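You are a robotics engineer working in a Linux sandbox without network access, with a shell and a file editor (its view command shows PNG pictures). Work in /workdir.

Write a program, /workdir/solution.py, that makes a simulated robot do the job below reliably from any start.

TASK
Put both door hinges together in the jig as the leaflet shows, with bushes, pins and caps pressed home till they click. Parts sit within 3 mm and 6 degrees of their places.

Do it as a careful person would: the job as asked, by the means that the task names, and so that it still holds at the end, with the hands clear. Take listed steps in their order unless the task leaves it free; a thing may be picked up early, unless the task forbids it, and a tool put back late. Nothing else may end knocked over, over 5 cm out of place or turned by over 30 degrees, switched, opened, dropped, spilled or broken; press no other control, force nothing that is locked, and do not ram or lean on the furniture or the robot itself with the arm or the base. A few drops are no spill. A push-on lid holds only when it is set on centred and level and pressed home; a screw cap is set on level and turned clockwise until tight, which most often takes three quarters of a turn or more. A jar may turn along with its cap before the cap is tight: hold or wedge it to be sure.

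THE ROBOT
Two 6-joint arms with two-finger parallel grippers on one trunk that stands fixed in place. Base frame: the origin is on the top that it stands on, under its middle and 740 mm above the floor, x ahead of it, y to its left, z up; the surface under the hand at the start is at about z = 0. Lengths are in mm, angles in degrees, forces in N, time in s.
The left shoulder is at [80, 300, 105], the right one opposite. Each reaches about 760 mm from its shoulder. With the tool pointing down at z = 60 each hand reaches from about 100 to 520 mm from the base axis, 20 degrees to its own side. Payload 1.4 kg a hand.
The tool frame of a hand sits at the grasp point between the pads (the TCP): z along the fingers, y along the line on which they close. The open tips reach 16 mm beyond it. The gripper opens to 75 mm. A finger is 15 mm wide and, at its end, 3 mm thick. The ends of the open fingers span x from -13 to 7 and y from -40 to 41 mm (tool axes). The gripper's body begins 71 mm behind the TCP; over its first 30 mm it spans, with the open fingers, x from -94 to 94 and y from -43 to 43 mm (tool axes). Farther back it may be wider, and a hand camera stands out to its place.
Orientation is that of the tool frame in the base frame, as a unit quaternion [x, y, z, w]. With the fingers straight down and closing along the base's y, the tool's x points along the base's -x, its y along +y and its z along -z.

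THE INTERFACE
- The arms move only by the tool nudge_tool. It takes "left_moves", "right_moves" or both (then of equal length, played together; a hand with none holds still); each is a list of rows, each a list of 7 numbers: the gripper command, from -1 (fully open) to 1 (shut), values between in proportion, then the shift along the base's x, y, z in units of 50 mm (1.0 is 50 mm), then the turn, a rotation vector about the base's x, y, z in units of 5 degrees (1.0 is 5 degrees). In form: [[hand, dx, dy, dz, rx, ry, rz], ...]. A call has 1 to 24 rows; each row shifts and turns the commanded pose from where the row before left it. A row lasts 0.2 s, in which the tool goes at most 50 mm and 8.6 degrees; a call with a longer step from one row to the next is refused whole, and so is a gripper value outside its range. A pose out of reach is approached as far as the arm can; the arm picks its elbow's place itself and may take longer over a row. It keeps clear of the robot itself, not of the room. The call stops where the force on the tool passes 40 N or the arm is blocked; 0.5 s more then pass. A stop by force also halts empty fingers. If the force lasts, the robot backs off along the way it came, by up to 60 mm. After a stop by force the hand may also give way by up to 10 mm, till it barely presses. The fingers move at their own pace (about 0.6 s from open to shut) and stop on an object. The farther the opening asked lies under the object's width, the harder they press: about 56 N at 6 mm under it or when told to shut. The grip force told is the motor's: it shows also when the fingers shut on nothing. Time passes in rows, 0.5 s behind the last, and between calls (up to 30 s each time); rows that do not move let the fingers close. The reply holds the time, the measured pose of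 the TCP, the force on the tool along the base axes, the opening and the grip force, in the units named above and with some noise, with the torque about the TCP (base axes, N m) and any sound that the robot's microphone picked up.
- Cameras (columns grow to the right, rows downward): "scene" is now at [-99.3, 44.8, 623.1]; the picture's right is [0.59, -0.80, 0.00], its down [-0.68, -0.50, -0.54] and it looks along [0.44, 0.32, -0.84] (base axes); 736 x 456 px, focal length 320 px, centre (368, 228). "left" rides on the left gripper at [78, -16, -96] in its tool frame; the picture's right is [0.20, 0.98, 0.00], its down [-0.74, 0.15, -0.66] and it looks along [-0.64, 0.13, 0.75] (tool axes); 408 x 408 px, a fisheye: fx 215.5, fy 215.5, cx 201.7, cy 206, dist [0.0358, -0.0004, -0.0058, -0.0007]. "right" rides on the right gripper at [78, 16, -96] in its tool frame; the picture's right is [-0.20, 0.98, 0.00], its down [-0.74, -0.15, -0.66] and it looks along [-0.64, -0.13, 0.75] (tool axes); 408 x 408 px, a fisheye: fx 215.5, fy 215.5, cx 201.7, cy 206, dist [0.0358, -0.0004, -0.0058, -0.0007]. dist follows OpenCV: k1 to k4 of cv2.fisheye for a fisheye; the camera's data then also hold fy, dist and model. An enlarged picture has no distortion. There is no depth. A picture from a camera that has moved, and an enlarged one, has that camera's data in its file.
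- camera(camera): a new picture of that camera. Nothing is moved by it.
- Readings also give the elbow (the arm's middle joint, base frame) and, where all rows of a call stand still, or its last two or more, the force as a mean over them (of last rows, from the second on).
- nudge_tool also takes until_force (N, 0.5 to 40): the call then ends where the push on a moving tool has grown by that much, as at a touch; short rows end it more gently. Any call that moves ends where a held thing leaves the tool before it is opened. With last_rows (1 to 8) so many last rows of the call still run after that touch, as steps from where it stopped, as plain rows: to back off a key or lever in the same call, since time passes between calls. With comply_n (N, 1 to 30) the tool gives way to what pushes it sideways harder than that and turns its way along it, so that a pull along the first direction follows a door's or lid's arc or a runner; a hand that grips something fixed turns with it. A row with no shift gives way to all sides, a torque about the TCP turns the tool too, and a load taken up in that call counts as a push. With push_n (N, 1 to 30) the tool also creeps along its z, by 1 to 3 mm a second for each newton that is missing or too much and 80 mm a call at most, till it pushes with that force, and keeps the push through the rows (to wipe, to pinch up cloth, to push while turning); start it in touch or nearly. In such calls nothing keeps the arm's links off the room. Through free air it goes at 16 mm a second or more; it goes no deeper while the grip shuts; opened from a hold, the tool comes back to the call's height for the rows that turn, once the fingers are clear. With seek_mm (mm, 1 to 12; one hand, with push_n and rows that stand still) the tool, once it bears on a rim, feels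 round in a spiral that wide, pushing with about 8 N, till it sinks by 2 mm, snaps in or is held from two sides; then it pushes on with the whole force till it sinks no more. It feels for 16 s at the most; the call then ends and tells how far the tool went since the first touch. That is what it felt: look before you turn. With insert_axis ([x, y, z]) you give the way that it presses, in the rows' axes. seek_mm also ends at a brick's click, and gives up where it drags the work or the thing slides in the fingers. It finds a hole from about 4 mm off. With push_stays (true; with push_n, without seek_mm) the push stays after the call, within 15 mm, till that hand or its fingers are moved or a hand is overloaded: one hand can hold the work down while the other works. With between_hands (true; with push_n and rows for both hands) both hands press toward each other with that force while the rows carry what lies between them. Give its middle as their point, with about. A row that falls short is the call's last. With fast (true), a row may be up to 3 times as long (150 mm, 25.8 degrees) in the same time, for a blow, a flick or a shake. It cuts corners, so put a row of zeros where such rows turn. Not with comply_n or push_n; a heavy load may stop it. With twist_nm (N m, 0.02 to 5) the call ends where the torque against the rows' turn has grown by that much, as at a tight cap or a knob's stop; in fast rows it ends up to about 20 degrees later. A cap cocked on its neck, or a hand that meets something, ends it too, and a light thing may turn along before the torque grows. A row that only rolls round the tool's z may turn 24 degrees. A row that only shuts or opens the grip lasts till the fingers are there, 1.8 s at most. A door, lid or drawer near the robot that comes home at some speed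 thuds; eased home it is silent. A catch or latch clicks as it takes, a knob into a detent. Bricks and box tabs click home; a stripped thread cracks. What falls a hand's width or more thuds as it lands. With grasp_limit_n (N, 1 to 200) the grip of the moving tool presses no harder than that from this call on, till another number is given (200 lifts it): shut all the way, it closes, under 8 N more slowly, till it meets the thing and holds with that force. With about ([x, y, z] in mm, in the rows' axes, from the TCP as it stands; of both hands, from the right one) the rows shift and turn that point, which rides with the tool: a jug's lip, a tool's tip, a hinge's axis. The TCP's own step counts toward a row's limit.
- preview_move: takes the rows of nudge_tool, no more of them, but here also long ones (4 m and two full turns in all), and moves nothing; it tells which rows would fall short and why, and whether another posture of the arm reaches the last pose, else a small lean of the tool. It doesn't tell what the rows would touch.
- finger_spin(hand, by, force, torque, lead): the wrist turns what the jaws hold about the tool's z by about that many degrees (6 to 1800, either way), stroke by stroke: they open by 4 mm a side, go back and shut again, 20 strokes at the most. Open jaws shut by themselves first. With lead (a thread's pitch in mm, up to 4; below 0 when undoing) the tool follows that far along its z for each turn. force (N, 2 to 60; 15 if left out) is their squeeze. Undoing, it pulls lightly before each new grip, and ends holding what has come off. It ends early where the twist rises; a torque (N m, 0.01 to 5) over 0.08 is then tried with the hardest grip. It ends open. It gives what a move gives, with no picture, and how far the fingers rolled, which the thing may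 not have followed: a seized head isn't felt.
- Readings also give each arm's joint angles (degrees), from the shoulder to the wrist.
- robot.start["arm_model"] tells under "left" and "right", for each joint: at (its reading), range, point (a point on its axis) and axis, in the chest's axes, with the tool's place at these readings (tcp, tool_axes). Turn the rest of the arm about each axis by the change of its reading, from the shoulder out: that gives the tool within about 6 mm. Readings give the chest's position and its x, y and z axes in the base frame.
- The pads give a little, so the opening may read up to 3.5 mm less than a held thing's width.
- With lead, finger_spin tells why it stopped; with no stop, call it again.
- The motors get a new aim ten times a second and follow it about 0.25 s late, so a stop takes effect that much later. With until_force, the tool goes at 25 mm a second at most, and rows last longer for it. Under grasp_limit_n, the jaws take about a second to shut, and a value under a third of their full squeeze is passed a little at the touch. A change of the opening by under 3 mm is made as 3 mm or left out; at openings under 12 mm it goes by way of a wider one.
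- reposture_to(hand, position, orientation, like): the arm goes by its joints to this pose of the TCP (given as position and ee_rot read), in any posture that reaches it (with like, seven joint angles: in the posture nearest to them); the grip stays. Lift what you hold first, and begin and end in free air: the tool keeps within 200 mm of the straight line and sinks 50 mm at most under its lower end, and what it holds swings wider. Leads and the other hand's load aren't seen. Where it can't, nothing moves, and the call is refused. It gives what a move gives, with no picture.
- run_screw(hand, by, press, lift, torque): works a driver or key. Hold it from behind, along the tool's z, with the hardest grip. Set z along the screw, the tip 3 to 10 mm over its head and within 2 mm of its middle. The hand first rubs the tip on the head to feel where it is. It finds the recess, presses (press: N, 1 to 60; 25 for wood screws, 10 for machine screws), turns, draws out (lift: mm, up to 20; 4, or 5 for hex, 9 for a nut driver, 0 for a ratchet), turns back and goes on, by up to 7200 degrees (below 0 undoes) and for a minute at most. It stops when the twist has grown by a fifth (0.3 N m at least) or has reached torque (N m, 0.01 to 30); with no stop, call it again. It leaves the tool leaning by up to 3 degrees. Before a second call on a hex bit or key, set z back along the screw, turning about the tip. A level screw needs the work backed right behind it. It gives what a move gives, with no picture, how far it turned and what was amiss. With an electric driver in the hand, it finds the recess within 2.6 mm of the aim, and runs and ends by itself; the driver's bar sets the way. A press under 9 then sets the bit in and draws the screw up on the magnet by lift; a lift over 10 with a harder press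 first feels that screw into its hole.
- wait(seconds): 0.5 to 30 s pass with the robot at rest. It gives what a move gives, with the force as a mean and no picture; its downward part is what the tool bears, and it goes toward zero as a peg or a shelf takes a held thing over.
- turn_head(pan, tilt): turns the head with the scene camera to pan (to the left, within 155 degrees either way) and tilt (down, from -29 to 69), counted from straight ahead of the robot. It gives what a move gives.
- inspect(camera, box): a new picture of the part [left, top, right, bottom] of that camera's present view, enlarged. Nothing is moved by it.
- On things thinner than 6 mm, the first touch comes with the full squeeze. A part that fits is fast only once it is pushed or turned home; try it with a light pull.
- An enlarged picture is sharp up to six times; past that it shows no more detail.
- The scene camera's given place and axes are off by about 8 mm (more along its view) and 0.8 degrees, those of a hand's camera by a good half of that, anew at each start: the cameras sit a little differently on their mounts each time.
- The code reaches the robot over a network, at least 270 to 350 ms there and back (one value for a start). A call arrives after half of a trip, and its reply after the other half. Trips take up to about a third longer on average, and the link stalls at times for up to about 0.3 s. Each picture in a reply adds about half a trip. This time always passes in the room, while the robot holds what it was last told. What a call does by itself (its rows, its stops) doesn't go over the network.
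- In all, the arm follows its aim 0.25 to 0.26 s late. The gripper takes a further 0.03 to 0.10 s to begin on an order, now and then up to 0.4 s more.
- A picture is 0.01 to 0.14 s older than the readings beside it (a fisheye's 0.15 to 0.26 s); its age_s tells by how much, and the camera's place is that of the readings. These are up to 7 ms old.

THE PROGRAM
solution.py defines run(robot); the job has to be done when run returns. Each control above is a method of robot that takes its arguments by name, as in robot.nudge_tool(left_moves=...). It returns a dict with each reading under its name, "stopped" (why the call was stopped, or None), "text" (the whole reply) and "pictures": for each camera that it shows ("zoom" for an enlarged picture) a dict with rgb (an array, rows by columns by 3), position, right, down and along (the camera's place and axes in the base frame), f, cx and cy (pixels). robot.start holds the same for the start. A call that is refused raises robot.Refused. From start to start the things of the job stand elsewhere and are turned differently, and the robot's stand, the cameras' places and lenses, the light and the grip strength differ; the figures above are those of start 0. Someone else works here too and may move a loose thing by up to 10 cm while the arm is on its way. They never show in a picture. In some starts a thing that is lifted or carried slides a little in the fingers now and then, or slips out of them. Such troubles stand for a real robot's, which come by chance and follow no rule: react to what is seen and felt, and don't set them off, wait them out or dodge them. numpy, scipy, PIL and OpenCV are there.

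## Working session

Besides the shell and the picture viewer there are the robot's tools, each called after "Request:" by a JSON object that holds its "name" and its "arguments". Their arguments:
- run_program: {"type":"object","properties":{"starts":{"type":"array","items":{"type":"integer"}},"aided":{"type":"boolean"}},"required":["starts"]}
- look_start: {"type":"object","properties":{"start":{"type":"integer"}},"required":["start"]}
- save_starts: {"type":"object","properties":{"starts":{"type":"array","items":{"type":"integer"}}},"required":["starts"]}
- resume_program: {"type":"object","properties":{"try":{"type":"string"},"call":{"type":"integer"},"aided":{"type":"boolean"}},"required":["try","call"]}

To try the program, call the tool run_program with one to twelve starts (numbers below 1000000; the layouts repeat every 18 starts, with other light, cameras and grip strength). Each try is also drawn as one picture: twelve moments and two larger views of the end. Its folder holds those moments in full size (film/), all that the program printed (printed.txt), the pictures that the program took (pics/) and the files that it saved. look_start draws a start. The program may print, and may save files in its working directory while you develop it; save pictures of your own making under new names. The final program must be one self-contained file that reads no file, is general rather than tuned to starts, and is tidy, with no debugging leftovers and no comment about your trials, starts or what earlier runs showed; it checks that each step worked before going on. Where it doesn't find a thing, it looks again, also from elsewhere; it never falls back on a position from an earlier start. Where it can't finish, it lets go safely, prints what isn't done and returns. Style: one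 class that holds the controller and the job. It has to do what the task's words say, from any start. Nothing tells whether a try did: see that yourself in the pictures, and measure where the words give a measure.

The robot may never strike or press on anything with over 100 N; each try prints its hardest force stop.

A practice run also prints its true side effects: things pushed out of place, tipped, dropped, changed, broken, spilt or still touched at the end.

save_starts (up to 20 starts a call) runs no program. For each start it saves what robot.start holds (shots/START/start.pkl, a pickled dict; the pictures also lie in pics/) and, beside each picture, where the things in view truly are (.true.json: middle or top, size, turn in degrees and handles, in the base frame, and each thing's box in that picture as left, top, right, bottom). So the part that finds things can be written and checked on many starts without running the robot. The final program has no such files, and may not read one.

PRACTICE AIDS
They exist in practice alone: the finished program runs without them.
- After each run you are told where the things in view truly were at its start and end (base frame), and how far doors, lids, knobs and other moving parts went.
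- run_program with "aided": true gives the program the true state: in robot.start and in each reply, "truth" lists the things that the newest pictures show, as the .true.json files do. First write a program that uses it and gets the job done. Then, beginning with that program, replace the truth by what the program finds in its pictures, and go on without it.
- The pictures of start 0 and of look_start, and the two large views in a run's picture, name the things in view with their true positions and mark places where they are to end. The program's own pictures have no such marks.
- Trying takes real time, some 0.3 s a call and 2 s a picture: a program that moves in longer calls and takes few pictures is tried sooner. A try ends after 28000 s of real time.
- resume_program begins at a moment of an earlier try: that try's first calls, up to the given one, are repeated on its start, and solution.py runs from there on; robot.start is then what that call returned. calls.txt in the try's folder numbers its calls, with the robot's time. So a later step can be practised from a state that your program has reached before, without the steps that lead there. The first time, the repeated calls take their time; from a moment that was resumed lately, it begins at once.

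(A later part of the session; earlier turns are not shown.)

```bash
cd /workdir; cat src/41_look.py src/42_move.py
```

```text
    # --------------------------------------------------------------- looking
    @staticmethod
    def read_pose(picture):
        u, _, v = np.linalg.svd(np.array([picture["right"], picture["down"], picture["along"]], float).T)
        return frame(picture["position"], u @ v)

    def picture(self, camera, points=None):
        """A picture of that camera, enlarged as far as it still takes in the points."""
        lens = self.robot.start["pictures"][camera]
        middle = np.array(lens["rgb"].shape[1::-1]) / 2
        half = middle * (0.8 if camera in SIDE else 1)
        if points is not None:
            P = apply(inv(self.pose(camera + " camera")), points)
            angle = np.arctan2(norm(P[:, :2]), P[:, 2]).clip(0, 1.2)
            radius = angle * (1 + lens["dist"][0] * angle ** 2) if camera in SIDE else np.tan(angle)
            uv = np.clip((lens["cx"], lens["cy"]) + lens["f"] * radius[:, None] * unit(P[:, :2]), middle - half, middle + half)
            small = middle * max((np.ptp(uv, axis=0) / middle).max() / 2, 0.18)
            middle, half = np.clip((uv.min(0) + uv.max(0)) / 2, middle - half + small, middle + half - small), small
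        picture = self.ask("inspect", camera=camera, box=[int(v) for v in np.r_[middle - half, middle + half]])["pictures"]["zoom"]
        if camera not in SIDE:
            self.head = self.read_pose(picture)
        rgb = cv2.GaussianBlur(np.float32(picture["rgb"]) * self.gains[camera], (0, 0), 0.8)
        view = view_of(rgb, float(picture["f"]), np.array([picture["cx"], picture["cy"]]) - 0.5, np.full(rgb.shape[:2], FAR, np.float32))
        if points is not None and view.f > 5.5 * norm(P.mean(0)):
            view = shrunk(view, 5 * norm(P.mean(0)) / view.f)
        view.source, view.camera = camera, camera + " camera"
        self.shade(view)
        return view

    def shade(self, view):
        """Mark where the robot itself shows in the picture."""
        balls = [np.c_[np.linspace(*POLE[:2], 60), np.full(60, POLE[2])]]
        for hand, arm in self.arms.items():
            own = arm_balls(hand, arm.opening)
            own = own[own[:, 0] < (2 if hand == view.source else 7)]
            balls.append(np.c_[place_balls(chain(hand, self.true_joints(hand)), own), own[:, 4]])
        balls = np.vstack(balls)
        P = apply(inv(self.pose(view.camera)), balls[:, :3])
        for k in np.argsort(-P[:, 2]):
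            if P[k, 2] > max(2 * balls[k, 3], 0.4 * norm(P[k])):
                rays = unit(P[k]) + balls[k, 3] / norm(P[k]) * GLOBE
                cv2.fillConvexPoly(view.depth, cv2.convexHull(project(view, 1000 * rays).astype(np.int32)), float(P[k, 2]))

    def screens(self, view, name):
        """The things that may hide this one in the picture, with their poses in the camera's frame."""
        names = self.things() + [view.source] * (view.source in SIDE)
        return [(self.model(n), self.pose(n, view.camera)) for n in names if n != name]

    def observe(self, view, name, gate=60):
        """Find the thing in the picture near where it is expected, and learn from it. Tells whether it was found."""
        prior, J = self.relation(name, view.camera)
        model = self.model(name)
        ray = inv(prior)[:3, 3] - model.middle
        spread = J @ self.cov @ J.T + 0.01 * np.eye(6)
        spread[:3, :3] += np.outer(ray, ray) * (0.002 if name == "jig" else 0.006) ** 2
        vague = np.sqrt(np.diag(spread)[:3].max()) * view.f / norm(ray)
        fit = locate(view, model, prior, spread, self.screens(view, name), int(np.clip(vague / 2, 1, 10)), 1 + 2 * (vague > 8))
        step = twist(inv(prior) @ fit.pose)
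        surprise = step @ np.linalg.solve(spread, step)
        self.trail("observe", view, name, prior, fit, surprise)
        if fit.found < (0.45 if kind_of(name) in LOOKS else 0.5) or fit.count < 15 or surprise > gate:
            return False
        self.learn(J, spread, step, fit.information)
        return True

    def look(self, camera, names, margin=6.0):
        """Take a picture of the first thing and observe all. Tells whether the first was found."""
        view = self.picture(camera, self.bounds(names[0], margin))
        return [self.observe(view, name) for name in names][0]

    # ------------------------------------------------------------- searching
    def from_above(self, view, image, height):
        """The image as a map of the bench at that height."""
        P = apply(inv(self.pose(view.camera)), GRID + height * Z)
        uv = np.where(P[..., 2:] > 30, project(view, P), -9).astype(np.float32)
        return cv2.remap(np.float32(image), uv[..., 0], uv[..., 1], cv2.INTER_LINEAR)

    def spots(self, view, name, near):
        """Places where something of the thing's colour and size lies that nothing known accounts for, the likeliest first."""
        kind, model = kind_of(name), self.model(name)
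        known, ground = np.uint8(view.depth < FAR), np.zeros(view.depth.shape, np.uint8)
        for other, at in self.screens(view, name) + [(FEET, inv(self.pose(view.camera)))]:
            canvas = ground if kind in LOOKS and any(other is top for top in (SHAPES["jig"], SHAPES["board"], FEET)) else known
            for piece in other.solids:
                P = apply(at, np.vstack([piece.points, piece.edges[:, :3]]))
                if (P[:, 2] > 20).sum() > 2:
                    cv2.fillConvexPoly(canvas, cv2.convexHull(project(view, P[P[:, 2] > 20]).astype(np.int32)), 1)
        known, bench = cv2.dilate(known, np.ones((3, 3))), likeness(view.rgb, "bench")
        own = likeness(view.rgb, LOOKS[kind]) if kind in LOOKS else 1 - bench
        layers = np.dstack([own * (1 - known), np.maximum(bench, ground) * (1 - known), 1 - known])
        own, around, shown = np.moveaxis(self.from_above(view, layers, model.middle[2]), -1, 0)
        narrow, wide = (lambda image, share=share: cv2.GaussianBlur(image, (0, 0), share * model.size / CELL) for share in (0.18, 0.5))
        score = (narrow(own) - wide(own)) * ramp(wide(around) / (wide(shown) + 1e-6), 0.25, 0.55)
        peaks = (score > 0.06) & (score == cv2.dilate(score, np.ones((7, 7))))
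        places = GRID[peaks] + model.middle[2] * Z
        doubt = 1 if near is None else 1 + (norm(places[:, :2] - near[:2]) / 250) ** 2
        return places[np.argsort(-score[peaks] / doubt)]

    def top_at(self, spot):
        """How high the surface is on which a thing would lie there."""
        tops = [top for name, top in (("jig", PLATE_TOP), ("board", BOARD_TOP)) if name in self.things()
                and (np.abs(apply(inv(self.pose(name)), spot)[:2]) < self.model(name).high[:2]).all()]
        return max(tops, default=0.0)

    def recognise(self, view, name, model, poses, reach, least):
        """Search the picture for the thing near these poses, and take note of it where it is found."""
        fit = search(view, self.pose(view.camera), model, poses, reach, self.screens(view, name))
        self.trail("observe", view, name, fit.pose, fit, -1)
        if fit.found < least + 0.1 * (fit.count < 0.18 * len(model.P)) or fit.count < 40:
            return False
        ray = inv(fit.pose)[:3, 3] - model.middle
        self.declare(name, view.camera, fit.pose, np.zeros(6))
        self.loosen(name, np.diag([4, 4, 4, 9, 9, 9]) + np.outer(*[np.r_[0.04 * ray, 0, 0, 0]] * 2), fit.pose @ frame(model.middle))
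        self.hand_over(name, None)
        at = self.pose(name)
        rest = max(poses, key=lambda pose: pose[2, :3] @ at[2, :3])
        level = flat(0, 0, 0, yaw_of(at @ inv(rest))) @ rest
        level[:2, 3] += (apply(at, model.middle) - apply(level, model.middle))[:2]
        self.assume(name, None, level, (FAR, FAR, 0.2, 0.1, 0.1, FAR), model.middle)
        return True

    def seek(self, view, name, near, tried):
        """Take a closer look at the places in the picture where the thing may be. Tells whether it was found."""
        kind, model = kind_of(name), self.model(name)
        if kind == "leaflet":
            return self.seek_leaflet(view)
        if kind == "board":
            model = group(model, [(self.model(part), place) for part, place in self.stock().items()])
        fresh = [spot for spot in self.spots(view, name, near) if all(norm(spot - other) > 25 for other in tried.setdefault(kind, []))]
        for spot in fresh[:4]:
            tried[kind].append(spot)
            close = self.picture(view.source, spot + corners(*np.outer((-0.62, 0.62), (1, 1, 0.3)) * (model.size + 20)))
            floor = self.top_at(spot) if kind in PINCHES else 0.0
            nearby = norm(spot - self.pose(view.camera)[:3, 3]) < 1.5 * model.size
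            places = [spot] + [spot + rot(Z * turn) @ X * 0.17 * model.size for turn in range(0, 360 * nearby, 60)]
            poses = [flat(*place[:2], floor, yaw) @ rest for rest in rests(kind)[:None if name in self.nodes and self.nodes[name].upset else 1]
                     for yaw in range(0, 1 if kind in ROUND and abs(rest[2, 2]) > 0.9 else 360, 10) for place in places]
            if self.recognise(close, name, model, poses, 0.3 * model.size, 0.56):
                if kind == "board":
                    self.take_stock(close)
                return True
        return False

    def seek_leaflet(self, view):
        """The leaflet stands behind the jig, with its back to the wall."""
        if "jig" not in self.things():
            return False
        jig = self.pose("jig")
        poses = [jig @ flat(x, 345, 0, yaw) for x in (-100, 0, 100) for yaw in (-12, -6, 0, 6, 12)]
        if not self.recognise(view, "leaflet", SHAPES["leaflet"], poses, 70, 0.5):
            return False
        self.wall = np.r_[-jig[:3, 1], (self.bounds("leaflet") @ jig[:3, 1]).max()]
        return True

    def stock(self):
        """The parts that should be on the board, with their places."""
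        places = {f"{kind} {i}": np.array([x, y, z]) for kind, (x, z) in BOARD.items() for i, y in enumerate((-40, 40))}
        return {name: self.nodes[name].value[:3, 3] if name in self.nodes else place for name, place in places.items()
                if name not in self.nodes or self.nodes[name].parent == "board"}

    def take_stock(self, view):
        """Put the parts that should be on the board at those of their places that are seen to hold one."""
        board, stock = self.pose("board", view.camera), self.stock()
        for kind, (x, z) in BOARD.items():
            places = [frame((x, y, z)) for y in (-40, 40)]
            fits = [refine(view, SHAPES[kind], board @ at, board @ at, (3, 3, 2, 1, 1, 1), [(SHAPES["board"], board)]) for at in places]
            order = np.argsort([-fit.found if fit.count > 10 else -0.5 for fit in fits])
            for name, k in zip((name for name in stock if kind_of(name) == kind), order):
                self.declare(name, "board", places[k], (2, 2, 0.3, 0.5, 0.5, 0.01))

    def head_views(self, pans):
        for pan in pans:
            self.ask("turn_head", pan=float(np.clip(pan, -150, 150)), tilt=64.0)
            self.loosen("scene camera", (0.5, 0.5, 0.5, 0.1, 0.1, 0.1))
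            view = self.picture("scene")
            self.bench = np.maximum(self.bench, self.from_above(view, likeness(view.rgb, "bench"), 0))
            yield view

    def hand_views(self, near, count):
        """Pictures from a hand over one part of the bench after another, the nearest to the place first."""
        places = GRID[::30, ::30][cv2.GaussianBlur(self.bench, (0, 0), 10)[::30, ::30] > 0.15]
        for place in [near] + sorted(places, key=lambda place: norm(place - near))[1:count]:
            tools = self.stances(place, (130,))
            costs = {hand: self.costs(hand, tools[:, None], 75) + 3 * (hand != self.active) for hand in SIDE}
            hand = min(SIDE, key=lambda hand: costs[hand].min())
            if costs[hand].min() < np.inf:
                with suppress(RuntimeError):
                    self.take_turn(hand)
                    self.arms[hand].opening = 75.0
                    self.go(hand, tools[costs[hand].argmin()])
                yield self.picture(hand)

    def overviews(self, near):
        """Pictures in which to search: from the working hand, from the head, and then from the hands moved about."""
        if self.active:
            self.grip(self.active, 75 if self.pose(self.active)[2, 3] > FLOOR + 15 else self.arms[self.active].opening)
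            yield self.picture(self.active)
        pan = self.robot.start["head pan, tilt"][0] if near is None else np.degrees(np.arctan2(near[1], max(near[0], 0) + 150))
        yield from self.head_views(pan + np.array([0, -45, 45]))
        if self.wall is not None:
            yield from self.hand_views(self.middle("jig") if near is None else near, 5)
            for hand in SIDE:
                self.park(hand)
        yield from self.head_views(pan + np.array([-20, 20, -100, 100]))
        if self.wall is not None:
            yield from self.hand_views(self.middle("jig") if near is None else near, 24)

    def find(self, names, near=None):
        """Look for the things from one place after another until all are found."""
        for name in set(names) & set(self.nodes):
            self.nodes[name].lost = True
        for view in self.overviews(near):
            tried = {}
            names = [name for name in names if not self.seek(view, name, near, tried)]
            if not names:
                return
        raise RuntimeError("can't find the " + " and the ".join(names))
    # ---------------------------------------------------------------- moving
    def reading(self, hand):
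        return frame(self.state[hand + "_position"], Rotation.from_quat(self.state[hand + "_ee_rot"]).as_matrix())

    def ask(self, control, **arguments):
        """Work a control. Note the sounds and readings, and what the joints' motion does to their play and their errors."""
        reply = getattr(self.robot, control)(**arguments)
        self.clicks += any(word in str(reply.get("heard")) for word in ("snap", "click"))
        if "left_position" not in reply:
            return reply
        self.state = reply
        for hand, arm in self.arms.items():
            joints = backward(hand, self.reading(hand))
            moved = joints - arm.joints
            arm.joints, arm.lag = joints, np.clip(arm.lag + moved * (np.abs(moved) > 0.1), -PLAY, PLAY)
            slack = self.nodes[hand + " slack"]
            keep = np.exp(-(np.abs(moved).clip(0.1, 1.5) - 0.1) / 4 - (np.abs(moved).max().clip(0.1) - 0.1) / 40)
            slack.value = slack.value * keep
            self.cov[slack.slot] *= keep[:, None]
            self.cov[:, slack.slot] *= keep
            self.loosen(hand + " slack", SLACK * np.sqrt(1 - keep ** 2))
        return reply

    def send(self, hand, aims, check=False):
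        """Play the aims as rows, with check after a preview, and complain if they fall short or the load is gone."""
        arm, rows, poses = self.arms[hand], [], [self.arms[hand].aim]
        for aim in aims:
            last = poses[-1]
            shift, turn = aim[:3, 3] - last[:3, 3], rotvec(aim @ inv(last))
            count = int(max(norm(shift) / 49, norm(turn) / 8.4)) + 1
            rows += [[float(v) for v in np.r_[1 - arm.opening / 37.5, shift / 50 / count, turn / 5 / count]]] * count
            poses += [frame(last[:3, 3] + shift * t, rot(turn * t) @ last[:3, :3]) for t in np.arange(1, count + 1) / count]
        for first in range(0, len(rows), 24):
            moves, ends = {hand + "_moves": rows[first:first + 24]}, poses[first + 1:first + 25]
            if check and self.falls_short(hand, self.ask("preview_move", **moves), ends):
                raise RuntimeError(f"the {hand} arm would meet the robot")
            reply = self.ask("nudge_tool", **moves)
            arm.aim, short = ends[-1], self.falls_short(hand, reply, ends)
            if short:
                arm.aim, arm.steady = self.reading(hand), 0
            if reply["stopped"]:
                for each in SIDE:
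                    self.arms[each].aim = self.reading(each)
            if arm.load and reply[hand + "_gripper_width"] < arm.width - 4:
                name = self.let_go(hand, None)
                self.nodes[name].lost = self.nodes[name].upset = True
                raise RuntimeError(f"the {name} slipped out")
            if reply["stopped"] or short:
                raise RuntimeError(f"the {hand} arm was stopped: {reply['stopped'] or 'out of reach'}")

    def falls_short(self, hand, reply, aims):
        """Whether the reply tells of a row that falls short. If so, postures like that one are given less room from now on."""
        told = re.search(r"\(row (\d+):[^()]*short by", reply["text"])
        if told:
            arm, joints = self.arms[hand], backward(hand, aims[min(int(told[1]), len(aims)) - 1])
            posture = joints + self.joint_errors(hand, joints)
            known = sum(norm((posture - barred) * JOINT_WEIGHT) < 12 for barred, _, _ in arm.barred)
            arm.barred.append((posture, max(own_room(hand, joints, arm.opening), 0) + 4 + 4 * known, 14))
        return bool(told)

    def follow(self, hand, postures, push=None, check=False):
        """Go through the true joint postures, aiming ahead of each by what friction, play and the load take away.

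        With push, a force, the tool may touch something and is to exert that force at the end."""
        arm, last, aims = self.arms[hand], self.true_joints(hand), []
        errors, lag = self.joint_errors(hand, postures[-1]), arm.lag
        weight = WEIGHTS.get(kind_of(arm.load), 0) if arm.load else 0
        for k, posture in enumerate(postures):
            way = np.clip((posture - last) / 0.08, -1, 1)
            lag = np.clip(lag + 2 * PLAY * way, -PLAY, PLAY)
            force = Z * weight + (0 if push is None else np.multiply(push, (k + 1) / len(postures)))
            aims.append(forward(hand, posture - errors + lag + arm.bias + FRICTION * way + yielding(hand, posture, force)))
            last = posture
        self.send(hand, aims, check)
        if push is None:
            miss = (last - errors + lag - arm.joints) * (np.abs(way) > 0.7)
            arm.steady += 1
            if arm.steady < 8:  # after a row fell short, the pose that the robot was left aiming at has to be learnt
                arm.aim = forward(hand, backward(hand, arm.aim) - miss / arm.steady)
            else:
                arm.bias = np.clip(arm.bias + 0.3 * np.clip(miss, -0.6, 0.6), -1, 1)

    def line(self, hand, goal, pace=12.0, push=None):
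        """Take the tool straight to the true pose, by pace mm a row."""
        start = self.pose(hand)
        shift, turn = goal[:3, 3] - start[:3, 3], rotvec(goal @ inv(start))
        count = int(max(norm(shift) / pace, norm(turn) / 3)) + 1
        postures = backward(hand, np.array([frame(start[:3, 3] + shift * t, rot(turn * t) @ start[:3, :3])
                                            for t in np.arange(1, count + 1) / count]))
        if joint_room(hand, postures - self.joint_errors(hand, postures[-1])).min() < -0.5:
            raise RuntimeError(f"the {hand} arm doesn't reach")
        self.follow(hand, postures, push)

    def settle(self, hand, goal, tolerance, pace=5.0):
        """Go to the pose, and again while the readings say that the tool is off it sideways by more than the tolerance."""
        for _ in range(4):
            self.line(hand, goal, pace)
            miss = self.pose(hand)[:3, 3] - goal[:3, 3]
            self.trail("settle", miss)
            if norm(miss[:2]) < tolerance and abs(miss[2]) < 1.2:
                return

    def go(self, hand, goal):
        """Take the tool to the true pose on a clear path, slowing down at the end."""
        postures, last = [], self.true_joints(hand)
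        for stop in self.path(hand, backward(hand, goal)):
            a, b = forward(hand, last), forward(hand, stop)
            count = int(max(np.abs(stop - last).max() / 7, norm(a[:3, 3] - b[:3, 3]) / 36, norm(rotvec(b @ inv(a))) / 7)) + 1
            postures += [last + (stop - last) * t for t in np.arange(1, count + 1) / count]
            postures.insert(-1, stop + 0.25 * (last - stop) / count)
            last = stop
        self.follow(hand, postures, check=True)

    def lift(self, hand, by):
        """Raise the tool by that much, or by as much of it as the arm's joints allow."""
        goals = np.array([shifted(self.pose(hand), Z * by * share) for share in (1, 0.75, 0.5, 0.25, 0)])
        room = self.room(hand, backward(hand, goals), self.arms[hand].opening, self.true_joints(OTHER[hand]))[:, 0]
        self.line(hand, goals[np.argmax(room >= min(-2, room[-1] - 2))], 10)

    def grip(self, hand, opening):
        self.arms[hand].opening = float(np.clip(opening, 0, 75))
        self.send(hand, [self.arms[hand].aim])

    def let_go(self, hand, parent):
        """Note that the hand's load now rests on the parent."""
        name, self.arms[hand].load = self.arms[hand].load, None
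        self.hand_over(name, parent)
        return name
```

```bash
cd /workdir; cat src/43_plan.py
```

```text
    # -------------------------------------------------------------- planning
    def room(self, hand, postures, opening, other=None, skip=None):
        """For each true posture, in mm: the room to the robot itself, the room to the things, and the height of the lowest point.

        other is the posture of the other arm, at rest if left out. With skip, that thing and the load don't count."""
        arm, far = self.arms[hand], OTHER[hand]
        read = postures - self.joint_errors(hand, arm.joints)
        own = np.minimum(own_room(hand, read, opening) - 5, own_room(hand, postures, opening) + 2)
        own -= np.max([less * np.exp(-(norm((postures - barred) * JOINT_WEIGHT) / wide) ** 2) for barred, less, wide in arm.barred] + [0 * own], axis=0)
        own = np.minimum(own, 4 * (joint_room(hand, read) - 1.5))
        frames, balls, far_balls = chain(hand, postures), arm_balls(hand, opening), arm_balls(far, 75)
        P = place_balls(frames, balls)
        between = cdist(P.reshape(-1, 3), place_balls(chain(far, self.arms[far].rest if other is None else other), far_balls))
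        own = np.minimum(own, ((between - far_balls[:, 4]).min(1).reshape(len(P), -1) - balls[:, 4]).min(1) - 20)
        own = np.minimum(own, (P @ self.wall[:3] + self.wall[3] - balls[:, 4]).min(1) - 15)
        big = balls[(balls[:, 0] > 1) & ((balls[:, 0] < 6) | (balls[:, 3] < -50))]
        balls = [finger_tips(opening), big + [0, 0, 0, 0, 5]]
        if arm.load and not skip:
            points = apply(self.pose(arm.load, hand), self.model(arm.load).dots[::3])
            balls.append(np.c_[np.full(len(points), 6), points, np.zeros(len(points))])
            P = place_balls(frames, balls[-1])
            rods = MAST + [(foot(hand) * [1, 1, 0], foot(hand) - 35 * Z, 34)]
            gaps = [rod_distance(P, a, b) - r for a, b, r in rods] + [norm(P - frames[1][:, None, :3, 3]) - 42]
            own = np.minimum(own, np.min(gaps, axis=(0, 2)) - 4)
        balls = np.vstack(balls)
        P, radius, tools = place_balls(frames, balls), balls[:, 4], frames[-1]
        height = (P[..., 2] - radius).min(1)
        things = height.copy()
        for name in set(self.things()) - {skip, arm.load}:
            model, at = self.model(name), self.pose(name)
            k = np.flatnonzero(gap_to(model, apply(inv(at), tools[:, :3, 3]), 0) < (600 if name == "leaflet" else 150))
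            if len(k):
                gap = (gap_to(model, apply(inv(at), P[k]), 75 if name == "leaflet" else 45) - radius).min(1) - 12 * (name == "leaflet")
                dots = apply(at, model.dots)
                dots = dots[(dots[:, 2] > height[k].min() - 12) & (cdist(dots, tools[k, :3, 3]).min(1) < 100)]
                if len(dots):
                    local = np.float32(dots - tools[k, None, :3, 3]) @ np.float32(tools[k, :3, :3])
                    gap = np.minimum(gap, finger_gap(local, opening).min(1))
                things[k] = np.minimum(things[k], gap)
        return np.c_[own, things, height]

    def path(self, hand, goal):
        """Postures through which the arm gets to the goal posture, above the parts and clear of everything."""
        start, other = self.true_joints(hand), self.true_joints(OTHER[hand])
        opening = max(self.arms[hand].opening, self.state[hand + "_gripper_width"])
        ends = forward(hand, np.array([start, goal]))

        def spare(postures):
            return self.room(hand, postures, opening, other) - (0, 10, FLOOR)

        at_ends = spare(np.array([start, goal])).clip(None, 0) - 1
        if at_ends[1, 0] < -8 or at_ends[1, 1] < -13:
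            raise RuntimeError(f"the {hand} arm has no room there")

        def free(a, b):
            postures = a + (b - a) * np.linspace(0, 1, int(np.abs(b - a).max() / 2.5) + 2)[:, None]
            away = norm(forward(hand, postures)[:, None, :2, 3] - ends[:, :2, 3])[..., None]
            return (spare(postures) > (at_ends + away * (0.1, 0.1, 0.5) - (0, 0, 3)).min(1).clip(None, 0)).all()

        if free(start, goal):
            return [goal]
        rng = np.random.default_rng(0)
        mixed = start + (goal - start) * rng.uniform(-0.1, 1.1, (600, 6))
        vias = backward(hand, np.array([frame(foot(hand) * [1, 1, 0] + rot(Z * turn) @ (rng.uniform(130, 480), 0, rng.uniform(95, 240)),
                                              pointing(turn, rng.uniform(-10, 45))) for turn in mixed[:, 0]]))
        vias[:, 5] = mixed[:, 5]
        vias = np.vstack([backward(hand, np.array([shifted(T, Z * z) for T in ends for z in (15, 30, 50, 75)])), vias])
        vias = vias[(spare(vias) > 0).all(1)]
        out, back = ([via for via in vias[np.argsort(norm((vias - end) * JOINT_WEIGHT))[:40]] if free(end, via)][:8] for end in (start, goal))
        pairs = sorted(((a, b) for a in out for b in back), key=lambda pair: norm(np.diff([start, *pair, goal], axis=0) * JOINT_WEIGHT).sum())
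        for a, b in pairs[:30]:
            if free(a, b):
                return [a, goal] if free(a, goal) else [b, goal] if free(start, b) else [a, b, goal]
        for via in vias[np.argsort(norm((vias - (start + goal) / 2) * JOINT_WEIGHT))[:80]]:
            a, b = (next((v for v in near[:4] if free(v, via)), None) for near in (out, back))
            if a is not None and b is not None:
                return [a, via, b, goal]
        self.arms[hand].barred.append((goal, 400, 3))
        raise RuntimeError(f"the {hand} arm finds no path")

    def costs(self, hand, tools, opening, skip=None):
        """What each run of tool poses costs: more near limits and things, and infinite where the arm can't go."""
        postures = backward(hand, tools)
        ease = joint_room(hand, postures).min(1)
        own, things, opening = np.zeros(len(tools)), np.zeros(len(tools)), np.broadcast_to(opening, len(tools))
        for width in set(opening[ease > 0]):
            k = np.flatnonzero((opening == width) & (ease > 0))
            own[k], things[k], _ = self.room(hand, postures[k].reshape(-1, 6), width, skip=skip).reshape(len(k), -1, 3).min(1).T
        cost = 6 / (things.clip(0.1) + 0.5) + 40 / (own.clip(0) + 4) + 20 / (ease.clip(0) + 3) + np.abs(postures[:, 0, 5]) / 150
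        return np.where((own > 0) & (things > 0.7), cost, np.inf)

    def grip_costs(self, hand, name, grips, way, spare):
        """What it costs to hold the part with each grip through the way's poses, with the fingers open by spare."""
        return self.costs(hand, np.array(way) @ grips.pose[:, None], grips.width + spare, name)

    @staticmethod
    def best_carry(grips, costs_from, costs_to):
        """The cheapest hand and grip for a carry. A round part may arrive turned about its axis."""
        best = SimpleNamespace(cost=np.inf)
        for hand in costs_from:
            arrival = np.full(grips.family.max() + 1, np.inf)
            np.minimum.at(arrival, grips.family, costs_to[hand])
            total = costs_from[hand] + grips.dislike + arrival[grips.family]
            if total.min() < best.cost:
                k = total.argmin()
                best = SimpleNamespace(cost=total[k], hand=hand, grip=grips.pose[k], width=grips.width[k])
        return best

    def way_up(self, name, pose):
        """The poses of a part as it is lifted off a place or lowered onto it."""
        return [pose, shifted(pose, Z * max(40, FLOOR + 10 - apply(pose, self.model(name).middle)[2] - 12))]

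    def way_in(self, name):
        """The poses of a part on the way to its seat, the last one first."""
        step = STEPS[kind_of(name)]
        return [self.seat(name) @ frame((0, y, z)) for y, z in (step.stops[-1] - np.array([0, step.give]), (step.stops[0][0], step.hover))]

    def relay(self, name, grips, costs_from):
        """A free place on the bench where the part can be put down and then be taken on to its seat, and the carry to it."""
        every, rng = grips_of(kind_of(name), True), np.random.default_rng(len(self.cov) + int(self.state["clock"]))
        to_seat = {hand: self.grip_costs(hand, name, every, self.way_in(name), 7) for hand in SIDE}
        free = cv2.erode(np.uint8(self.bench > 0.5), np.ones((21, 21))) > 0
        for other in set(self.things()) - {name}:
            free &= gap_to(self.model(other), apply(inv(self.pose(other)), GRID + 5 * Z), 0) > 65
        spots = GRID[free]
        spots = spots[np.argsort(norm(spots - self.middle("jig")) * rng.uniform(1, 3, len(spots)))]
        lies = [rest for rest in rests(kind_of(name)) if kind_of(name) != "pin" or rest[2, 2] < 0.9]
        tilt, best = tilt_of(self.pose(name)), SimpleNamespace(cost=np.inf)
        for k, spot in enumerate(spots[:1500:10]):
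            rest = lies[0 if k % 2 or tilt < 20 else rng.integers(len(lies))]
            place = flat(*spot[:2], 0, rng.uniform(0, 360)) @ rest
            way = self.way_up(name, place)
            carry_to = self.best_carry(grips, costs_from, {hand: self.grip_costs(hand, name, grips, way, 10) for hand in costs_from})
            if carry_to.cost < best.cost:
                onward = self.best_carry(every, {hand: self.grip_costs(hand, name, every, way, 14) for hand in SIDE}, to_seat)
                carry_to.cost += min(onward.cost, 1000 if tilt_of(place) < tilt - 45 else np.inf)
                carry_to.place = place
                best = min(best, carry_to, key=lambda option: option.cost)
            if best.cost < 20 + k:
                break
        if best.cost == np.inf:
            raise RuntimeError(f"no way to take the {name} to its seat")
        return best

    def stances(self, point, heights):
        """Tool poses above a point from which the hand's camera sees it."""
        return np.array([frame(np.r_[point[:2], z], pointing(yaw, pitch)) for z in heights
                         for pitch in (-15, 0, 15, 30) for yaw in range(0, 360, 20)])

    def choose_rest(self, hand):
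        """Find the posture in which the arm is least in the way of the work."""
        arm, far = self.arms[hand], foot(OTHER[hand])
        tools = np.array([frame(foot(hand) * [1, 1, 0] + rot(Z * turn) @ (r, 0, z), pointing(turn, pitch))
                          for r, z, pitch in ((200, 150, 0), (300, 150, 10), (400, 150, 25)) for turn in range(-150, 151, 10)])
        postures = np.vstack([self.true_joints(hand), backward(hand, tools)])
        balls = arm_balls(hand, 40)
        P = place_balls(chain(hand, postures), balls)
        work = [self.middle(name) for name in self.things() if name != "leaflet" and norm(self.middle(name) - far) < 720]
        rods = [rod for p in work for rod in ((p, p + 250 * Z), (p + 250 * Z, far + 250 * Z))]
        cost = sum(np.exp(-(rod_distance(P, a, b) - balls[:, 4]) / 50).sum(1) for a, b in rods)
        cost = cost + norm((postures - postures[0]) * JOINT_WEIGHT) / 100
        cost[1:] += 1000 * (self.room(hand, postures[1:], 75, self.true_joints(OTHER[hand]))[:, :2].min(1) < 20)
        arm.rest, arm.parked = postures[0], True
        for _ in range(4):
            best = cost.argmin()
            if best == 0:
                return
            with suppress(RuntimeError):
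                self.path(hand, postures[best])
                arm.rest, arm.parked = postures[best], False
                return
            cost[1:] += 1000 * (np.abs(postures[1:, 0] - postures[best, 0]) < 35)
```

```bash
cd /workdir; cat src/44_job.py; cat dev/xcore.py dev/x5.py dev/rec.py dev/replay.py dev/sum.py dev/show.py
```

```text
    # --------------------------------------------------------------- the job
    def park(self, hand):
        arm = self.arms[hand]
        for _ in range(3):
            if not arm.parked:
                try:
                    self.go(hand, forward(hand, arm.rest))
                    arm.parked = True
                except RuntimeError:
                    self.choose_rest(hand)
        if not arm.parked:
            raise RuntimeError(f"the {hand} arm doesn't get out of the way")

    def take_turn(self, hand):
        """Clear the other arm away. A hand's first turn begins with looks at its fingers and at the jig, which show its errors."""
        self.park(OTHER[hand])
        arm, self.active = self.arms[hand], hand
        arm.parked = False
        if arm.known:
            return
        arm.known, arm.opening = True, 40.0
        tools = np.vstack([self.stances(apply(self.pose("jig"), (x, 20, 0)), (125,)) for x in (-60, 0, 60)])
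        costs, postures = self.costs(hand, tools[:, None], 40), backward(hand, tools)
        for visit in range(3):
            if costs.min() < np.inf:
                self.go(hand, tools[costs.argmin()])
            if visit == 0:
                self.grip(hand, 40)
                self.look(hand, [hand], 10)
            if costs.min() < np.inf:
                self.observe(self.picture(hand, apply(self.pose("jig"), corners((-100, -55, 12), (100, 80, 35)))), "jig")
                costs += 12 * np.exp(-(norm(postures - postures[costs.argmin()]) / 70) ** 2)

    def host(self, name):
        """The thing that takes the part."""
        host = STEPS[kind_of(name)].host
        return host if host == "jig" else f"{host} {name.split()[1]}"

    def seat(self, name):
        """Where the part belongs, level and facing the way the jig does."""
        place = STEPS[kind_of(name)].seat + X * STATIONS[int(name.split()[1])] * (self.host(name) == "jig")
        return frame(apply(self.pose(self.host(name)), place), self.pose("jig")[:3, :3])

    def off_seat(self, name):
        """How far the part is from its seat, along the jig's axes, and by what angle."""
        off = inv(self.seat(name)) @ self.pose(name)
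        return off[:3, 3], tilt_of(off) if kind_of(name) in ROUND else norm(rotvec(off))

    def is_placed(self, name):
        """Whether the part sits in its seat, or over it where it has yet to be pressed."""
        shift, angle = self.off_seat(name)
        return norm(shift[:2]) < 2.2 and -2 < shift[2] < 2 + STEPS[kind_of(name)].proud and angle < 5

    def lose(self, name):
        """The thing isn't where it was expected. For a part on the board, the board is doubted first."""
        node = self.nodes[name]
        node.misses += 1
        if node.parent == "board" and node.misses <= 2:
            self.nodes["board"].lost = True
        else:
            self.hand_over(name, None)
            node.lost, node.upset = True, node.upset or node.misses > 2
        raise RuntimeError(f"the {name} isn't where it was")

    def find_again(self, name):
        name = "board" if self.nodes[name].parent == "board" else name
        self.find([name], self.middle(name))

    def pick(self, name):
        """Choose a hand and a grip that serve for the seat as well, and take the part up."""
        kind, pose = kind_of(name), self.pose(name)
        for steep in (False, True):
            grips = grips_of(kind, steep)
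            here = {hand: self.grip_costs(hand, name, grips, self.way_up(name, pose), 14) for hand in SIDE}
            plan = self.best_carry(grips, here, {hand: self.grip_costs(hand, name, grips, self.way_in(name), 7) for hand in SIDE})
            if plan.cost < 40:
                break
        if plan.cost == np.inf:
            plan = self.relay(name, grips, here)
        hand, arm = plan.hand, self.arms[plan.hand]
        self.trail("pick", name, hand, plan.cost, plan.width, rotvec(plan.grip @ DOWN4))
        if not arm.known:
            return self.take_turn(hand)
        self.take_turn(hand)
        arm.opening = plan.width + 14
        self.go(hand, self.way_up(name, self.pose(name))[1] @ plan.grip)
        self.loosen(name, (1, 1, 0.2, 0.3, 0.3, 1))
        if not self.look(hand, [name], 22):
            self.lose(name)
        if self.room(hand, backward(hand, self.pose(name) @ plan.grip)[None], arm.opening, skip=name).min() < -3:
            raise RuntimeError(f"no room to take the {name} that way")
        self.line(hand, shifted(self.pose(name) @ plan.grip, 17 * Z), 15)
        if not self.look(hand, [name, hand]):
            self.lose(name)
        self.settle(hand, self.pose(name) @ plan.grip, 1.2)
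        self.grip(hand, 0)
        arm.width = self.state[hand + "_gripper_width"]
        self.trail("gripped", arm.width, twist(plan.grip @ self.pose(name, hand)))
        if not -4 < arm.width - plan.width < 2:
            self.grip(hand, max(arm.width, plan.width) + 12)
            self.loosen(name, (5, 5, 1, 2, 2, 8))
            raise RuntimeError(f"the grip on the {name} failed")
        self.take_hold(hand, name, plan.grip)
        self.line(hand, shifted(self.pose(hand), 22 * Z), 6)
        self.lift(hand, max(20, FLOOR - self.bounds(name)[:, 2].min()))

    def take_hold(self, hand, name, grip):
        """Note that the part is in the hand: the pads have centred it between them and squared it up."""
        self.arms[hand].load = name
        self.hand_over(name, hand)
        square = FAR if kind_of(name) in ROUND else 0.3
        self.loosen(name, (0.5, 5, 0.4, 5, 1, 5 * (square < 1)), frame(PAD))
        self.assume(name, hand, inv(grip), (FAR, 0.25, FAR, 0.6, FAR, square), apply(grip, PAD))

    def watch_load(self, view, hand, name):
        """Observe the part in the hand, allowing for its having slid between the pads."""
        for doubt in (0.15, 3, 7):
            self.loosen(name, doubt * np.array([1, 0.03, 1, 0.1, 3, 0.1]), frame(PAD))
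            if self.observe(view, name, gate=25):
                return True
        return False

    def watch_seat(self, hand, name):
        """Look at the held part and at what is to take it."""
        around = apply(self.seat(name), corners((-25, -25, 0), (25, 25, STEPS[kind_of(name)].entry)))
        view = self.picture(hand, np.vstack([self.bounds(name, 4), around]))
        host = self.host(name)
        seen = [self.observe(view, thing) for thing in dict.fromkeys(("jig", host))]
        if not self.watch_load(view, hand, name) or not seen[-1]:
            self.trail("!! unseen", name, seen)
        self.trail("off seat", *self.off_seat(name), "in hand", twist(self.pose(name, hand) @ DOWN4))

    def deliver(self, hand, name):
        """Take the held part to its seat or, where this grip doesn't allow that, to a place where it can be taken anew."""
        self.watch_load(self.picture(hand, self.bounds(name, 10)), hand, name)
        turns = np.array([flat(0, 0, 0, yaw) for yaw in range(0, 360 if kind_of(name) in ROUND else 1, 10)])
        count = np.ones(len(turns))
        grips = SimpleNamespace(pose=turns @ self.pose(hand, name), width=self.arms[hand].width * count, dislike=0, family=0 * count.astype(int))
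        costs = self.grip_costs(hand, name, grips, self.way_in(name), 7)
        if costs.min() < np.inf:
            return self.install(hand, name, turns[costs.argmin()])
        place = self.relay(name, grips, {hand: 0 * count}).place
        way = self.way_up(name, place)
        goal = place @ grips.pose[self.grip_costs(hand, name, grips, way, 10).argmin()]
        self.go(hand, shifted(goal, way[1][:3, 3] - place[:3, 3]))
        self.line(hand, shifted(goal, 8 * Z))
        self.line(hand, shifted(goal, -2.5 * Z), 3, push=0)
        self.release(hand, None)
        self.loosen(name, (2, 2, 2, 3, 3, 3))
        self.assume(name, None, place, (FAR, FAR, 0.3, 0.3, 0.3, FAR))

    def feed(self, hand, goal, way, give):
        """Push the held part along the way to the tool's goal, and work it in with small circles where it catches."""
        beyond = shifted(goal, give * way)
        self.line(hand, beyond, 2.5, push=0)
        u = unit(np.cross(way, (1, 1, 1) - way * sum(way)))
        for radius in (1.2, 2.4, 3.6, 0):
            lag = (goal[:3, 3] - self.pose(hand)[:3, 3]) @ way
            self.trail("feed", radius, "lag %.1f" % lag, self.pose(hand)[:3, 3] - goal[:3, 3], self.state[hand + "_ft_force"])
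            if lag < 1.0 or not radius:
                return lag < 1.0
            circle = [radius * rot(way * angle) @ u for angle in range(0, 450, 45)] + [np.zeros(3)]
            self.follow(hand, backward(hand, np.array([shifted(beyond, step) for step in circle])), push=0)

    def install(self, hand, name, turn):
        """Line the held part up over its seat, feed it in and let go."""
        step = STEPS[kind_of(name)]

        def tool_for(y, z):
            return self.seat(name) @ frame((0, y, z)) @ turn @ self.pose(hand, name)

        start = step.stops[0][0]
        self.go(hand, tool_for(start, step.hover))
        self.watch_seat(hand, name)
        for _ in range(4):
            for _ in range(3):
                before = tool_for(start, step.entry + 3)
                self.settle(hand, before, 0.7)
                self.watch_seat(hand, name)
                if norm((tool_for(start, step.entry + 3) - self.pose(hand))[:2, 3]) < 0.8:
                    break
            self.nodes[name].clicks = self.clicks
            last = (start, step.entry + 3)
            for stop in step.stops:
                way = self.seat(name)[:3, :3] @ unit(np.r_[0, np.subtract(stop, last)])
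                if not self.feed(hand, tool_for(*stop), way, step.give):
                    break
                last = stop
            else:
                self.release(hand, self.host(name))
                return self.settle_in(hand, name)
            self.line(hand, shifted(self.pose(hand), (tool_for(start, 0) - tool_for(last[0], 0))[:3, 3]), 5)
            self.line(hand, tool_for(start, step.entry + 4), 5)
        raise RuntimeError(f"the {name} doesn't go in")

    def release(self, hand, parent):
        """Ease off, open the fingers and draw them up."""
        self.follow(hand, [self.true_joints(hand)], push=0)
        self.let_go(hand, parent)
        self.grip(hand, self.arms[hand].width + 8)
        self.lift(hand, 24)

    def settle_in(self, hand, name):
        """See where the part that was let go has come to rest."""
        step, host = STEPS[kind_of(name)], self.host(name)
        snaps = step.proud > 0
        rest = inv(self.pose(host)) @ shifted(self.seat(name), Z * step.rest)
        self.declare(name, host, rest, (0.8, 0.8, 0.2 + 3 * snaps, 0.2 + 1.5 * snaps, 0.2 + 1.5 * snaps, 1.5 * (kind_of(name) not in ROUND)))
        if not self.inspect(hand, name):
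            self.nodes[name].upset = True
            self.lose(name)

    def inspect(self, hand, name):
        """Look at a part in the jig, at first close to its seat and then more widely. Tells whether it was found."""
        view = self.picture(hand, self.bounds(name, 14))
        for thing in dict.fromkeys(("jig", self.host(name))):
            self.observe(view, thing)
        found = self.observe(view, name)
        if not found:
            self.loosen(name, (4, 4, 6, 6, 6, 5 * (kind_of(name) not in ROUND)))
            found = self.observe(view, name)
        self.trail("rests", name, found, *self.off_seat(name))
        return found

    def press(self, name):
        """Press the part with the fingertips, harder and harder, till it clicks."""
        step, model = STEPS[kind_of(name)], self.model(name)
        axes = np.array([pointing(yaw, pitch) for yaw in range(0, 360, 10) for pitch in range(-35, 46, 5)])
        tips = np.c_[-0.6 - 6.9 * np.clip(axes[:, 2, 0] / 0.15, -1, 1), np.zeros(len(axes)), np.full(len(axes), 16)]
        tools = np.array([frame(model.high[2] * Z - R @ tip, R) for R, tip in zip(axes, tips)])
        way = np.array([shifted(self.seat(name), Z * z) for z in (0, step.proud + 10)])
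        costs = {hand: self.costs(hand, way @ tools[:, None], step.tips, name) + 25 * axes[:, 2, 0] ** 2
                 + norm((backward(hand, way[1] @ tools) - self.true_joints(hand)) * JOINT_WEIGHT) / 10 for hand in SIDE}
        hand = min(SIDE, key=lambda hand: costs[hand].min())
        if costs[hand].min() == np.inf:
            raise RuntimeError(f"no way to press the {name}")
        tool = tools[costs[hand].argmin()]
        self.take_turn(hand)
        moved = norm((backward(hand, way[1] @ tool) - self.true_joints(hand)) * JOINT_WEIGHT)
        self.arms[hand].opening = step.tips
        self.go(hand, way[1] @ tool)
        if moved > 15:
            self.inspect(hand, name)
        shift = self.off_seat(name)[0] * (0.5, 0.5, 1)
        touch = self.seat(name) @ frame(shift) @ tool
        self.settle(hand, shifted(touch, 3.5 * Z), 1.0)
        self.line(hand, touch, 2.5, push=-3 * Z)
        for force in (10, 18, 24, 28, 31, 33, 35, 35):
            if self.clicks > self.nodes[name].clicks:
                break
            touch[2, 3] = min(touch[2, 3], self.pose(hand)[2, 3])
            self.follow(hand, [backward(hand, touch)] * 3, push=-force * Z)
            self.trail("press", force, self.pose(hand)[:3, 3] - (self.seat(name) @ tool)[:3, 3], self.state[hand + "_ft_force"], self.state.get("heard"))
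        touch[2, 3] = self.pose(hand)[2, 3]
        self.follow(hand, [backward(hand, touch)] * 2, push=0)
        self.lift(hand, 22)
        self.loosen(name, (0.3, 0.3, step.proud / 2, 1, 1, 0))
        if self.clicks > self.nodes[name].clicks:
            self.assume(name, None, self.seat(name), (FAR, FAR, 0.5, 0.5, 0.5, FAR))
        self.inspect(hand, name)

    def recover(self):
        """After trouble, get the working hand clear of what is under it."""
        hand = self.active
        if hand:
            self.lift(hand, float(np.clip(FLOOR + 20 - self.pose(hand)[2, 3], 0, 60)))

    def fit(self, name):
        """Do whatever the part needs next until it is in its place."""
        trouble = None
        for _ in range(24):
            try:
                if trouble:
                    trouble = None
                    self.recover()
                holder = next((hand for hand, arm in self.arms.items() if arm.load == name), None)
                if holder:
                    self.deliver(holder, name)
                elif self.is_lost(name):
                    self.find_again(name)
                elif not self.is_placed(name):
                    self.pick(name)
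                elif STEPS[kind_of(name)].proud and self.clicks == self.nodes[name].clicks:
                    self.press(name)
                else:
                    return
            except (RuntimeError, self.robot.Refused) as error:
                trouble = error
                self.trail("!!", name, error)
        raise RuntimeError(f"the {name} isn't in its place ({trouble})")

    def work(self):
        self.find(["jig", "leaflet", "board", "fork 0", "fork 1", "body 0", "body 1"])
        for hand in SIDE:
            self.choose_rest(hand)
        for name in PARTS:
            self.fit(name)
            self.done.append(name)
            self.trail("DONE", name, self.state["clock"])
        self.recover()
        for hand in SIDE:
            self.park(hand)

class Abort(BaseException): pass
class Dev(HingeAssembly):
    errors=0
    def trail(s,what,*a):
        if what=='observe':
            view,name,prior,fit,surprise=a
            print('   #%d see %-9s found %.2f n %3d surprise %4.1f'%(len(s.robot.log)-1,name,fit.found,fit.count,surprise),twist(inv(prior)@fit.pose) if surprise>=0 else (s.pose(view.camera)@fit.pose)[:3,3])
            s.robot.note('observe',name,prior,fit.pose,fit.found,{n:s.pose(n,view.camera) for n in s.things()+list(SIDE)},s.state[view.source+'_gripper_width'] if view.source in SIDE else 0,view.camera)
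        else: print('#%d'%(len(s.robot.log)-1),what,*a)
        if what=='DONE': s.errors=0
        if what.startswith('!!'):
            s.errors+=1
            if s.errors>=globals().get('PATIENCE',5): raise Abort('%s %s'%(what,a))

WATCHDOG=1100
def main(robot):
    d=Dev(robot)
    try: d.work()
    except (RuntimeError,Abort) as e: print('!! GAVE UP',e)
    print('!! done',len(d.done))


# ---------------------------------------------------------------- DEV ONLY
import pickle as _pickle, time as _time, traceback as _tb
np.set_printoptions(precision=2, suppress=True, linewidth=200)
class Rec:
    def __init__(s, robot):
        s._r = robot; s.start = robot.start; s.Refused = robot.Refused; s.log = [('start', {}, s._strip(robot.start))]; s.notes = []
    def _strip(s, r):
        d = {k: v for k, v in r.items() if k != 'pictures'}
        d['pictures'] = {c: {k: v for k, v in p.items() if k != 'rgb'} for c, p in r.get('pictures', {}).items()}
        return d
    def __getattr__(s, name):
        f = getattr(s._r, name)
        def call(**k):
            try:
                r = f(**k)
            except s.Refused as e:
                s.log.append((name, k, {'refused': str(e)})); raise
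            s.log.append((name, k, s._strip(r))); return r
        return call
    def note(s, *a): s.notes.append((len(s.log) - 1,) + a)
    def save(s): _pickle.dump((s.log, s.notes), open('log.pkl', 'wb'))
def run(robot):
    import signal, threading, os, sys
    r = Rec(robot); limit = globals().get('WATCHDOG', 420)
    def bark(*a): raise KeyboardInterrupt('watchdog')
    def kill(): print('WATCHDOG KILL'); sys.stdout.flush(); r.save(); os._exit(1)
    t = threading.Timer(limit + 40, kill); t.daemon = True; t.start()
    try: signal.signal(signal.SIGALRM, bark); signal.alarm(limit)
    except Exception as e: print('no alarm', e)
    t0 = _time.time(); real_out = sys.stdout; sys.stdout = open('log.txt', 'w', buffering=1)
    try: main(r)
    except BaseException: print('!!', _tb.format_exc()); print(_tb.format_exc()[-600:], file=real_out)
    finally:
        try: signal.alarm(0)
        except Exception: pass
        t.cancel(); r.save(); sys.stdout.close(); sys.stdout = real_out; print(''.join(l[:160] for l in open('log.txt') if l.startswith('!!'))[-900:], end=''); print('real %.0f s, cpu %.0f s, %d calls' % (_time.time() - t0, _time.process_time(), len(r.log)))
"""state(run, call): the controller as it was when that call had returned and the next was about to be made (or at the end), with today's code."""
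from lib import *
import io,contextlib,os
for _f in ['']: exec(compile('\n'.join(open(f).read() for f in sorted(glob.glob('/workdir/src/4*.py'))),'job','exec'))
class Stop(BaseException): pass
class Fake:
    class Refused(Exception): pass
    def __init__(s,run,upto):
        s.d,s.rec,_=rlog(run); s.upto=upto; s.log=[0]
        s.fs=[f for f in sorted(glob.glob(s.d+'/pics/*.png'),key=lambda f:int(f.split('/')[-1].split('_')[0])) if not f.split('/')[-1].startswith('000')]
        s.start=dict(s.rec[0][2]); s.start['pictures']={c:{**p,'rgb':cv2.imread(s.d+'/pics/000_%s.png'%c)[:,:,::-1]} for c,p in s.start['pictures'].items()}
    def note(s,*a): pass
    def __getattr__(s,name):
        def call(**k):
            i=len(s.log)
            if i>s.upto or i>=len(s.rec): raise Stop()
            n,kk,r=s.rec[i]; assert n==name,(i,n,name); s.log.append(0)
            if 'refused' in r: raise s.Refused(r['refused'])
            if n=='inspect': r={**r,'pictures':{'zoom':{**r['pictures']['zoom'],'rgb':cv2.imread(s.fs.pop(0))[:,:,::-1]}}}
            return r
        return call
def state(run,upto):
    cache='/tmp/state_%s_%d.pkl'%(run,upto); r=Fake(run,upto)
    if not os.path.exists(cache):
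        ns={'__name__':'old'}; exec(compile(open(r.d+'/solution.py').read(),'old','exec'),ns); d=ns['Dev'](r)
        with contextlib.redirect_stdout(io.StringIO()):
            try: d.work()
            except (Stop,ns['Abort'],RuntimeError): pass
        pickle.dump({k:v for k,v in vars(d).items() if k!='robot'},open(cache,'wb'))
    c=HingeAssembly(r); fresh={h:vars(a) for h,a in c.arms.items()}; vars(c).update(pickle.load(open(cache,'rb')))
    for h,a in c.arms.items():
        for k,v in fresh[h].items(): vars(a).setdefault(k,v)
    return c
import sys,glob,re
for d in sorted(glob.glob('/workdir/runs/%s_*'%sys.argv[1]),key=lambda d:int(d.split('start')[-1])):
    L=open(d+'/log.txt').read().splitlines(); n=int(d.split('start')[-1])
    done=[l.split() for l in L if ' DONE ' in l]
    print(d.split('/')[-1],'(layout %d)'%(n%18),'done',len(done),'calls',' '.join(x[0][1:] for x in done))
    last=None
    for l in L:
        if '!!' in l and not l.startswith('!! done'):
            k=re.sub(r'^#\d+ ','',l)
            if k!=last: print('     ',l[:170])
            last=k
"""show.py run first last [cols scale] : overlays of the observations between two calls"""
from lib import *
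run=sys.argv[1]; a,b=int(sys.argv[2]),int(sys.argv[3]); cols=int(sys.argv[4]) if len(sys.argv)>4 else 4; sc=float(sys.argv[5]) if len(sys.argv)>5 else 1
d,log,notes=rlog(run); idx=[i for i,(n,k,r) in enumerate(log) if n in('inspect','camera') and 'refused' not in r]
fs=[f for f in sorted(glob.glob(d+'/pics/*.png'),key=lambda f:int(f.split('/')[-1].split('_')[0])) if not f.split('/')[-1].startswith('000')]; ims=[]
for i,f in zip(idx,fs):
    if not a<=i<=b: continue
    N=[n for n in notes if n[0]==i and n[1]=='observe']; v=load(f)
    items={n[2]:(finger_shape(round(2*n[7])/2) if n[2] in SIDE else SHAPES[kind_of(n[2])],n[4]) for n in N}
    if N and N[0][8][0]!='s' and N[0][8].split()[0] not in items: items['f']=(finger_shape(round(2*N[0][7])/2),N[0][6][N[0][8].split()[0]])
    im=overlay(v,list(items.values()) if 'raw' not in sys.argv else [],sc,.6); cv2.putText(im,'%d '%i+' '.join('%s %.2f'%(n[2],n[5]) for n in N),(3,12),0,.4,(255,0,255)); ims.append(im)
sheet(ims,'view/a.png',cols); print(len(ims))
```

```bash
cd /workdir; python3 dev/sum.py 023; grep -v ' see ' runs/023_start3/log.txt | tail -22 | cut -c1-200
```

```text
023_start2 (layout 2) done 12 calls 64 90 124 180 205 234 270 307 332 355 387 422
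      #208 !! fork 1 the fork 1 isn't where it was
023_start3 (layout 3) done 4 calls 57 87 124 170
      #170 !! fork 0 the right arm finds no path
      !! GAVE UP !! ('fork 0', RuntimeError('the right arm finds no path'))
023_start4 (layout 4) done 12 calls 51 96 231 270 302 345 384 418 445 468 509 543
      #155 !! bush 0 the bush 0 doesn't go in
      #327 !! fork 1 the right arm was stopped: out of reach
023_start6 (layout 6) done 5 calls 65 88 123 159 184
      #185 !! fork 1 the right arm would meet the robot
      #200 !! fork 1 the fork 1 slipped out
      #206 !! fork 1 no way to take the fork 1 to its seat
      !! GAVE UP !! ('fork 1', RuntimeError('no way to take the fork 1 to its seat'))
023_start7 (layout 7) done 12 calls 55 88 120 155 189 216 251 293 314 335 368 403
023_start8 (layout 8) done 3 calls 61 86 125
      !! GAVE UP the bush 1 isn't in its place (None)
023_start9 (layout 9) done 0 calls 
      #98 !! body 0 the body 0 doesn't go in
      !! GAVE UP !! ('body 0', RuntimeError("the body 0 doesn't go in"))
023_start10 (layout 10) done 4 calls 73 100 139 176
      #37 !! body 0 the right arm was stopped: out of reach
      #44 !! body 0 the left arm finds no path
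      #177 !! fork 0 the right arm would meet the robot
      #199 !! unseen fork 0 [True]
      #200 !! fork 0 the right arm was stopped: out of reach
      !! GAVE UP !! ('fork 0', RuntimeError('the right arm was stopped: out of reach'))
#154 feed 1.2 lag -1.6 [-1.11 -0.5  -1.55] [-0.6, 0.5, 1.8]
#158 rests bush 1 True [-0.69  0.26  1.59] 0.9998262243248847
#161 settle [-0.61 -0.54 -1.09]
#163 press 10 [-1.58 -0.74  2.35] [1.2, -0.5, 8.1] None
#164 press 18 [-1.67 -0.9   1.87] [1.0, 0.6, 14.9] None
#165 press 24 [-1.72 -1.22  1.38] [1.8, 1.4, 17.3] None
#166 press 28 [-2.12 -0.89  0.69] [1.3, 0.5, 20.9] None
#167 press 31 [-4.04 -1.74 -1.48] [2.6, -0.3, 22.3] snap
#170 rests bush 1 True [-0.26  0.2   0.42] 0.33716761108568755
#170 DONE bush 1 246.5
#170 pick fork 0 right 6.904465409267539 30 [ 3.93 -3.93 89.94]
#170 !! fork 0 the right arm finds no path
#171 pick fork 0 right 8.985774241459987 30 [ 11.77 -11.77  89.44]
#171 !! fork 0 the right arm finds no path
#172 pick fork 0 right 11.198766648764519 30 [ 0.  0. 90.]
#172 !! fork 0 the right arm finds no path
#173 pick fork 0 right 14.012400402331302 30 [ 19.61 -19.61  88.44]
#173 !! fork 0 the right arm finds no path
#174 pick fork 0 right 14.41407771213548 8 [  7.2   -0.95 164.85]
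#174 !! fork 0 the right arm finds no path
!! GAVE UP !! ('fork 0', RuntimeError('the right arm finds no path'))
!! done 4
```

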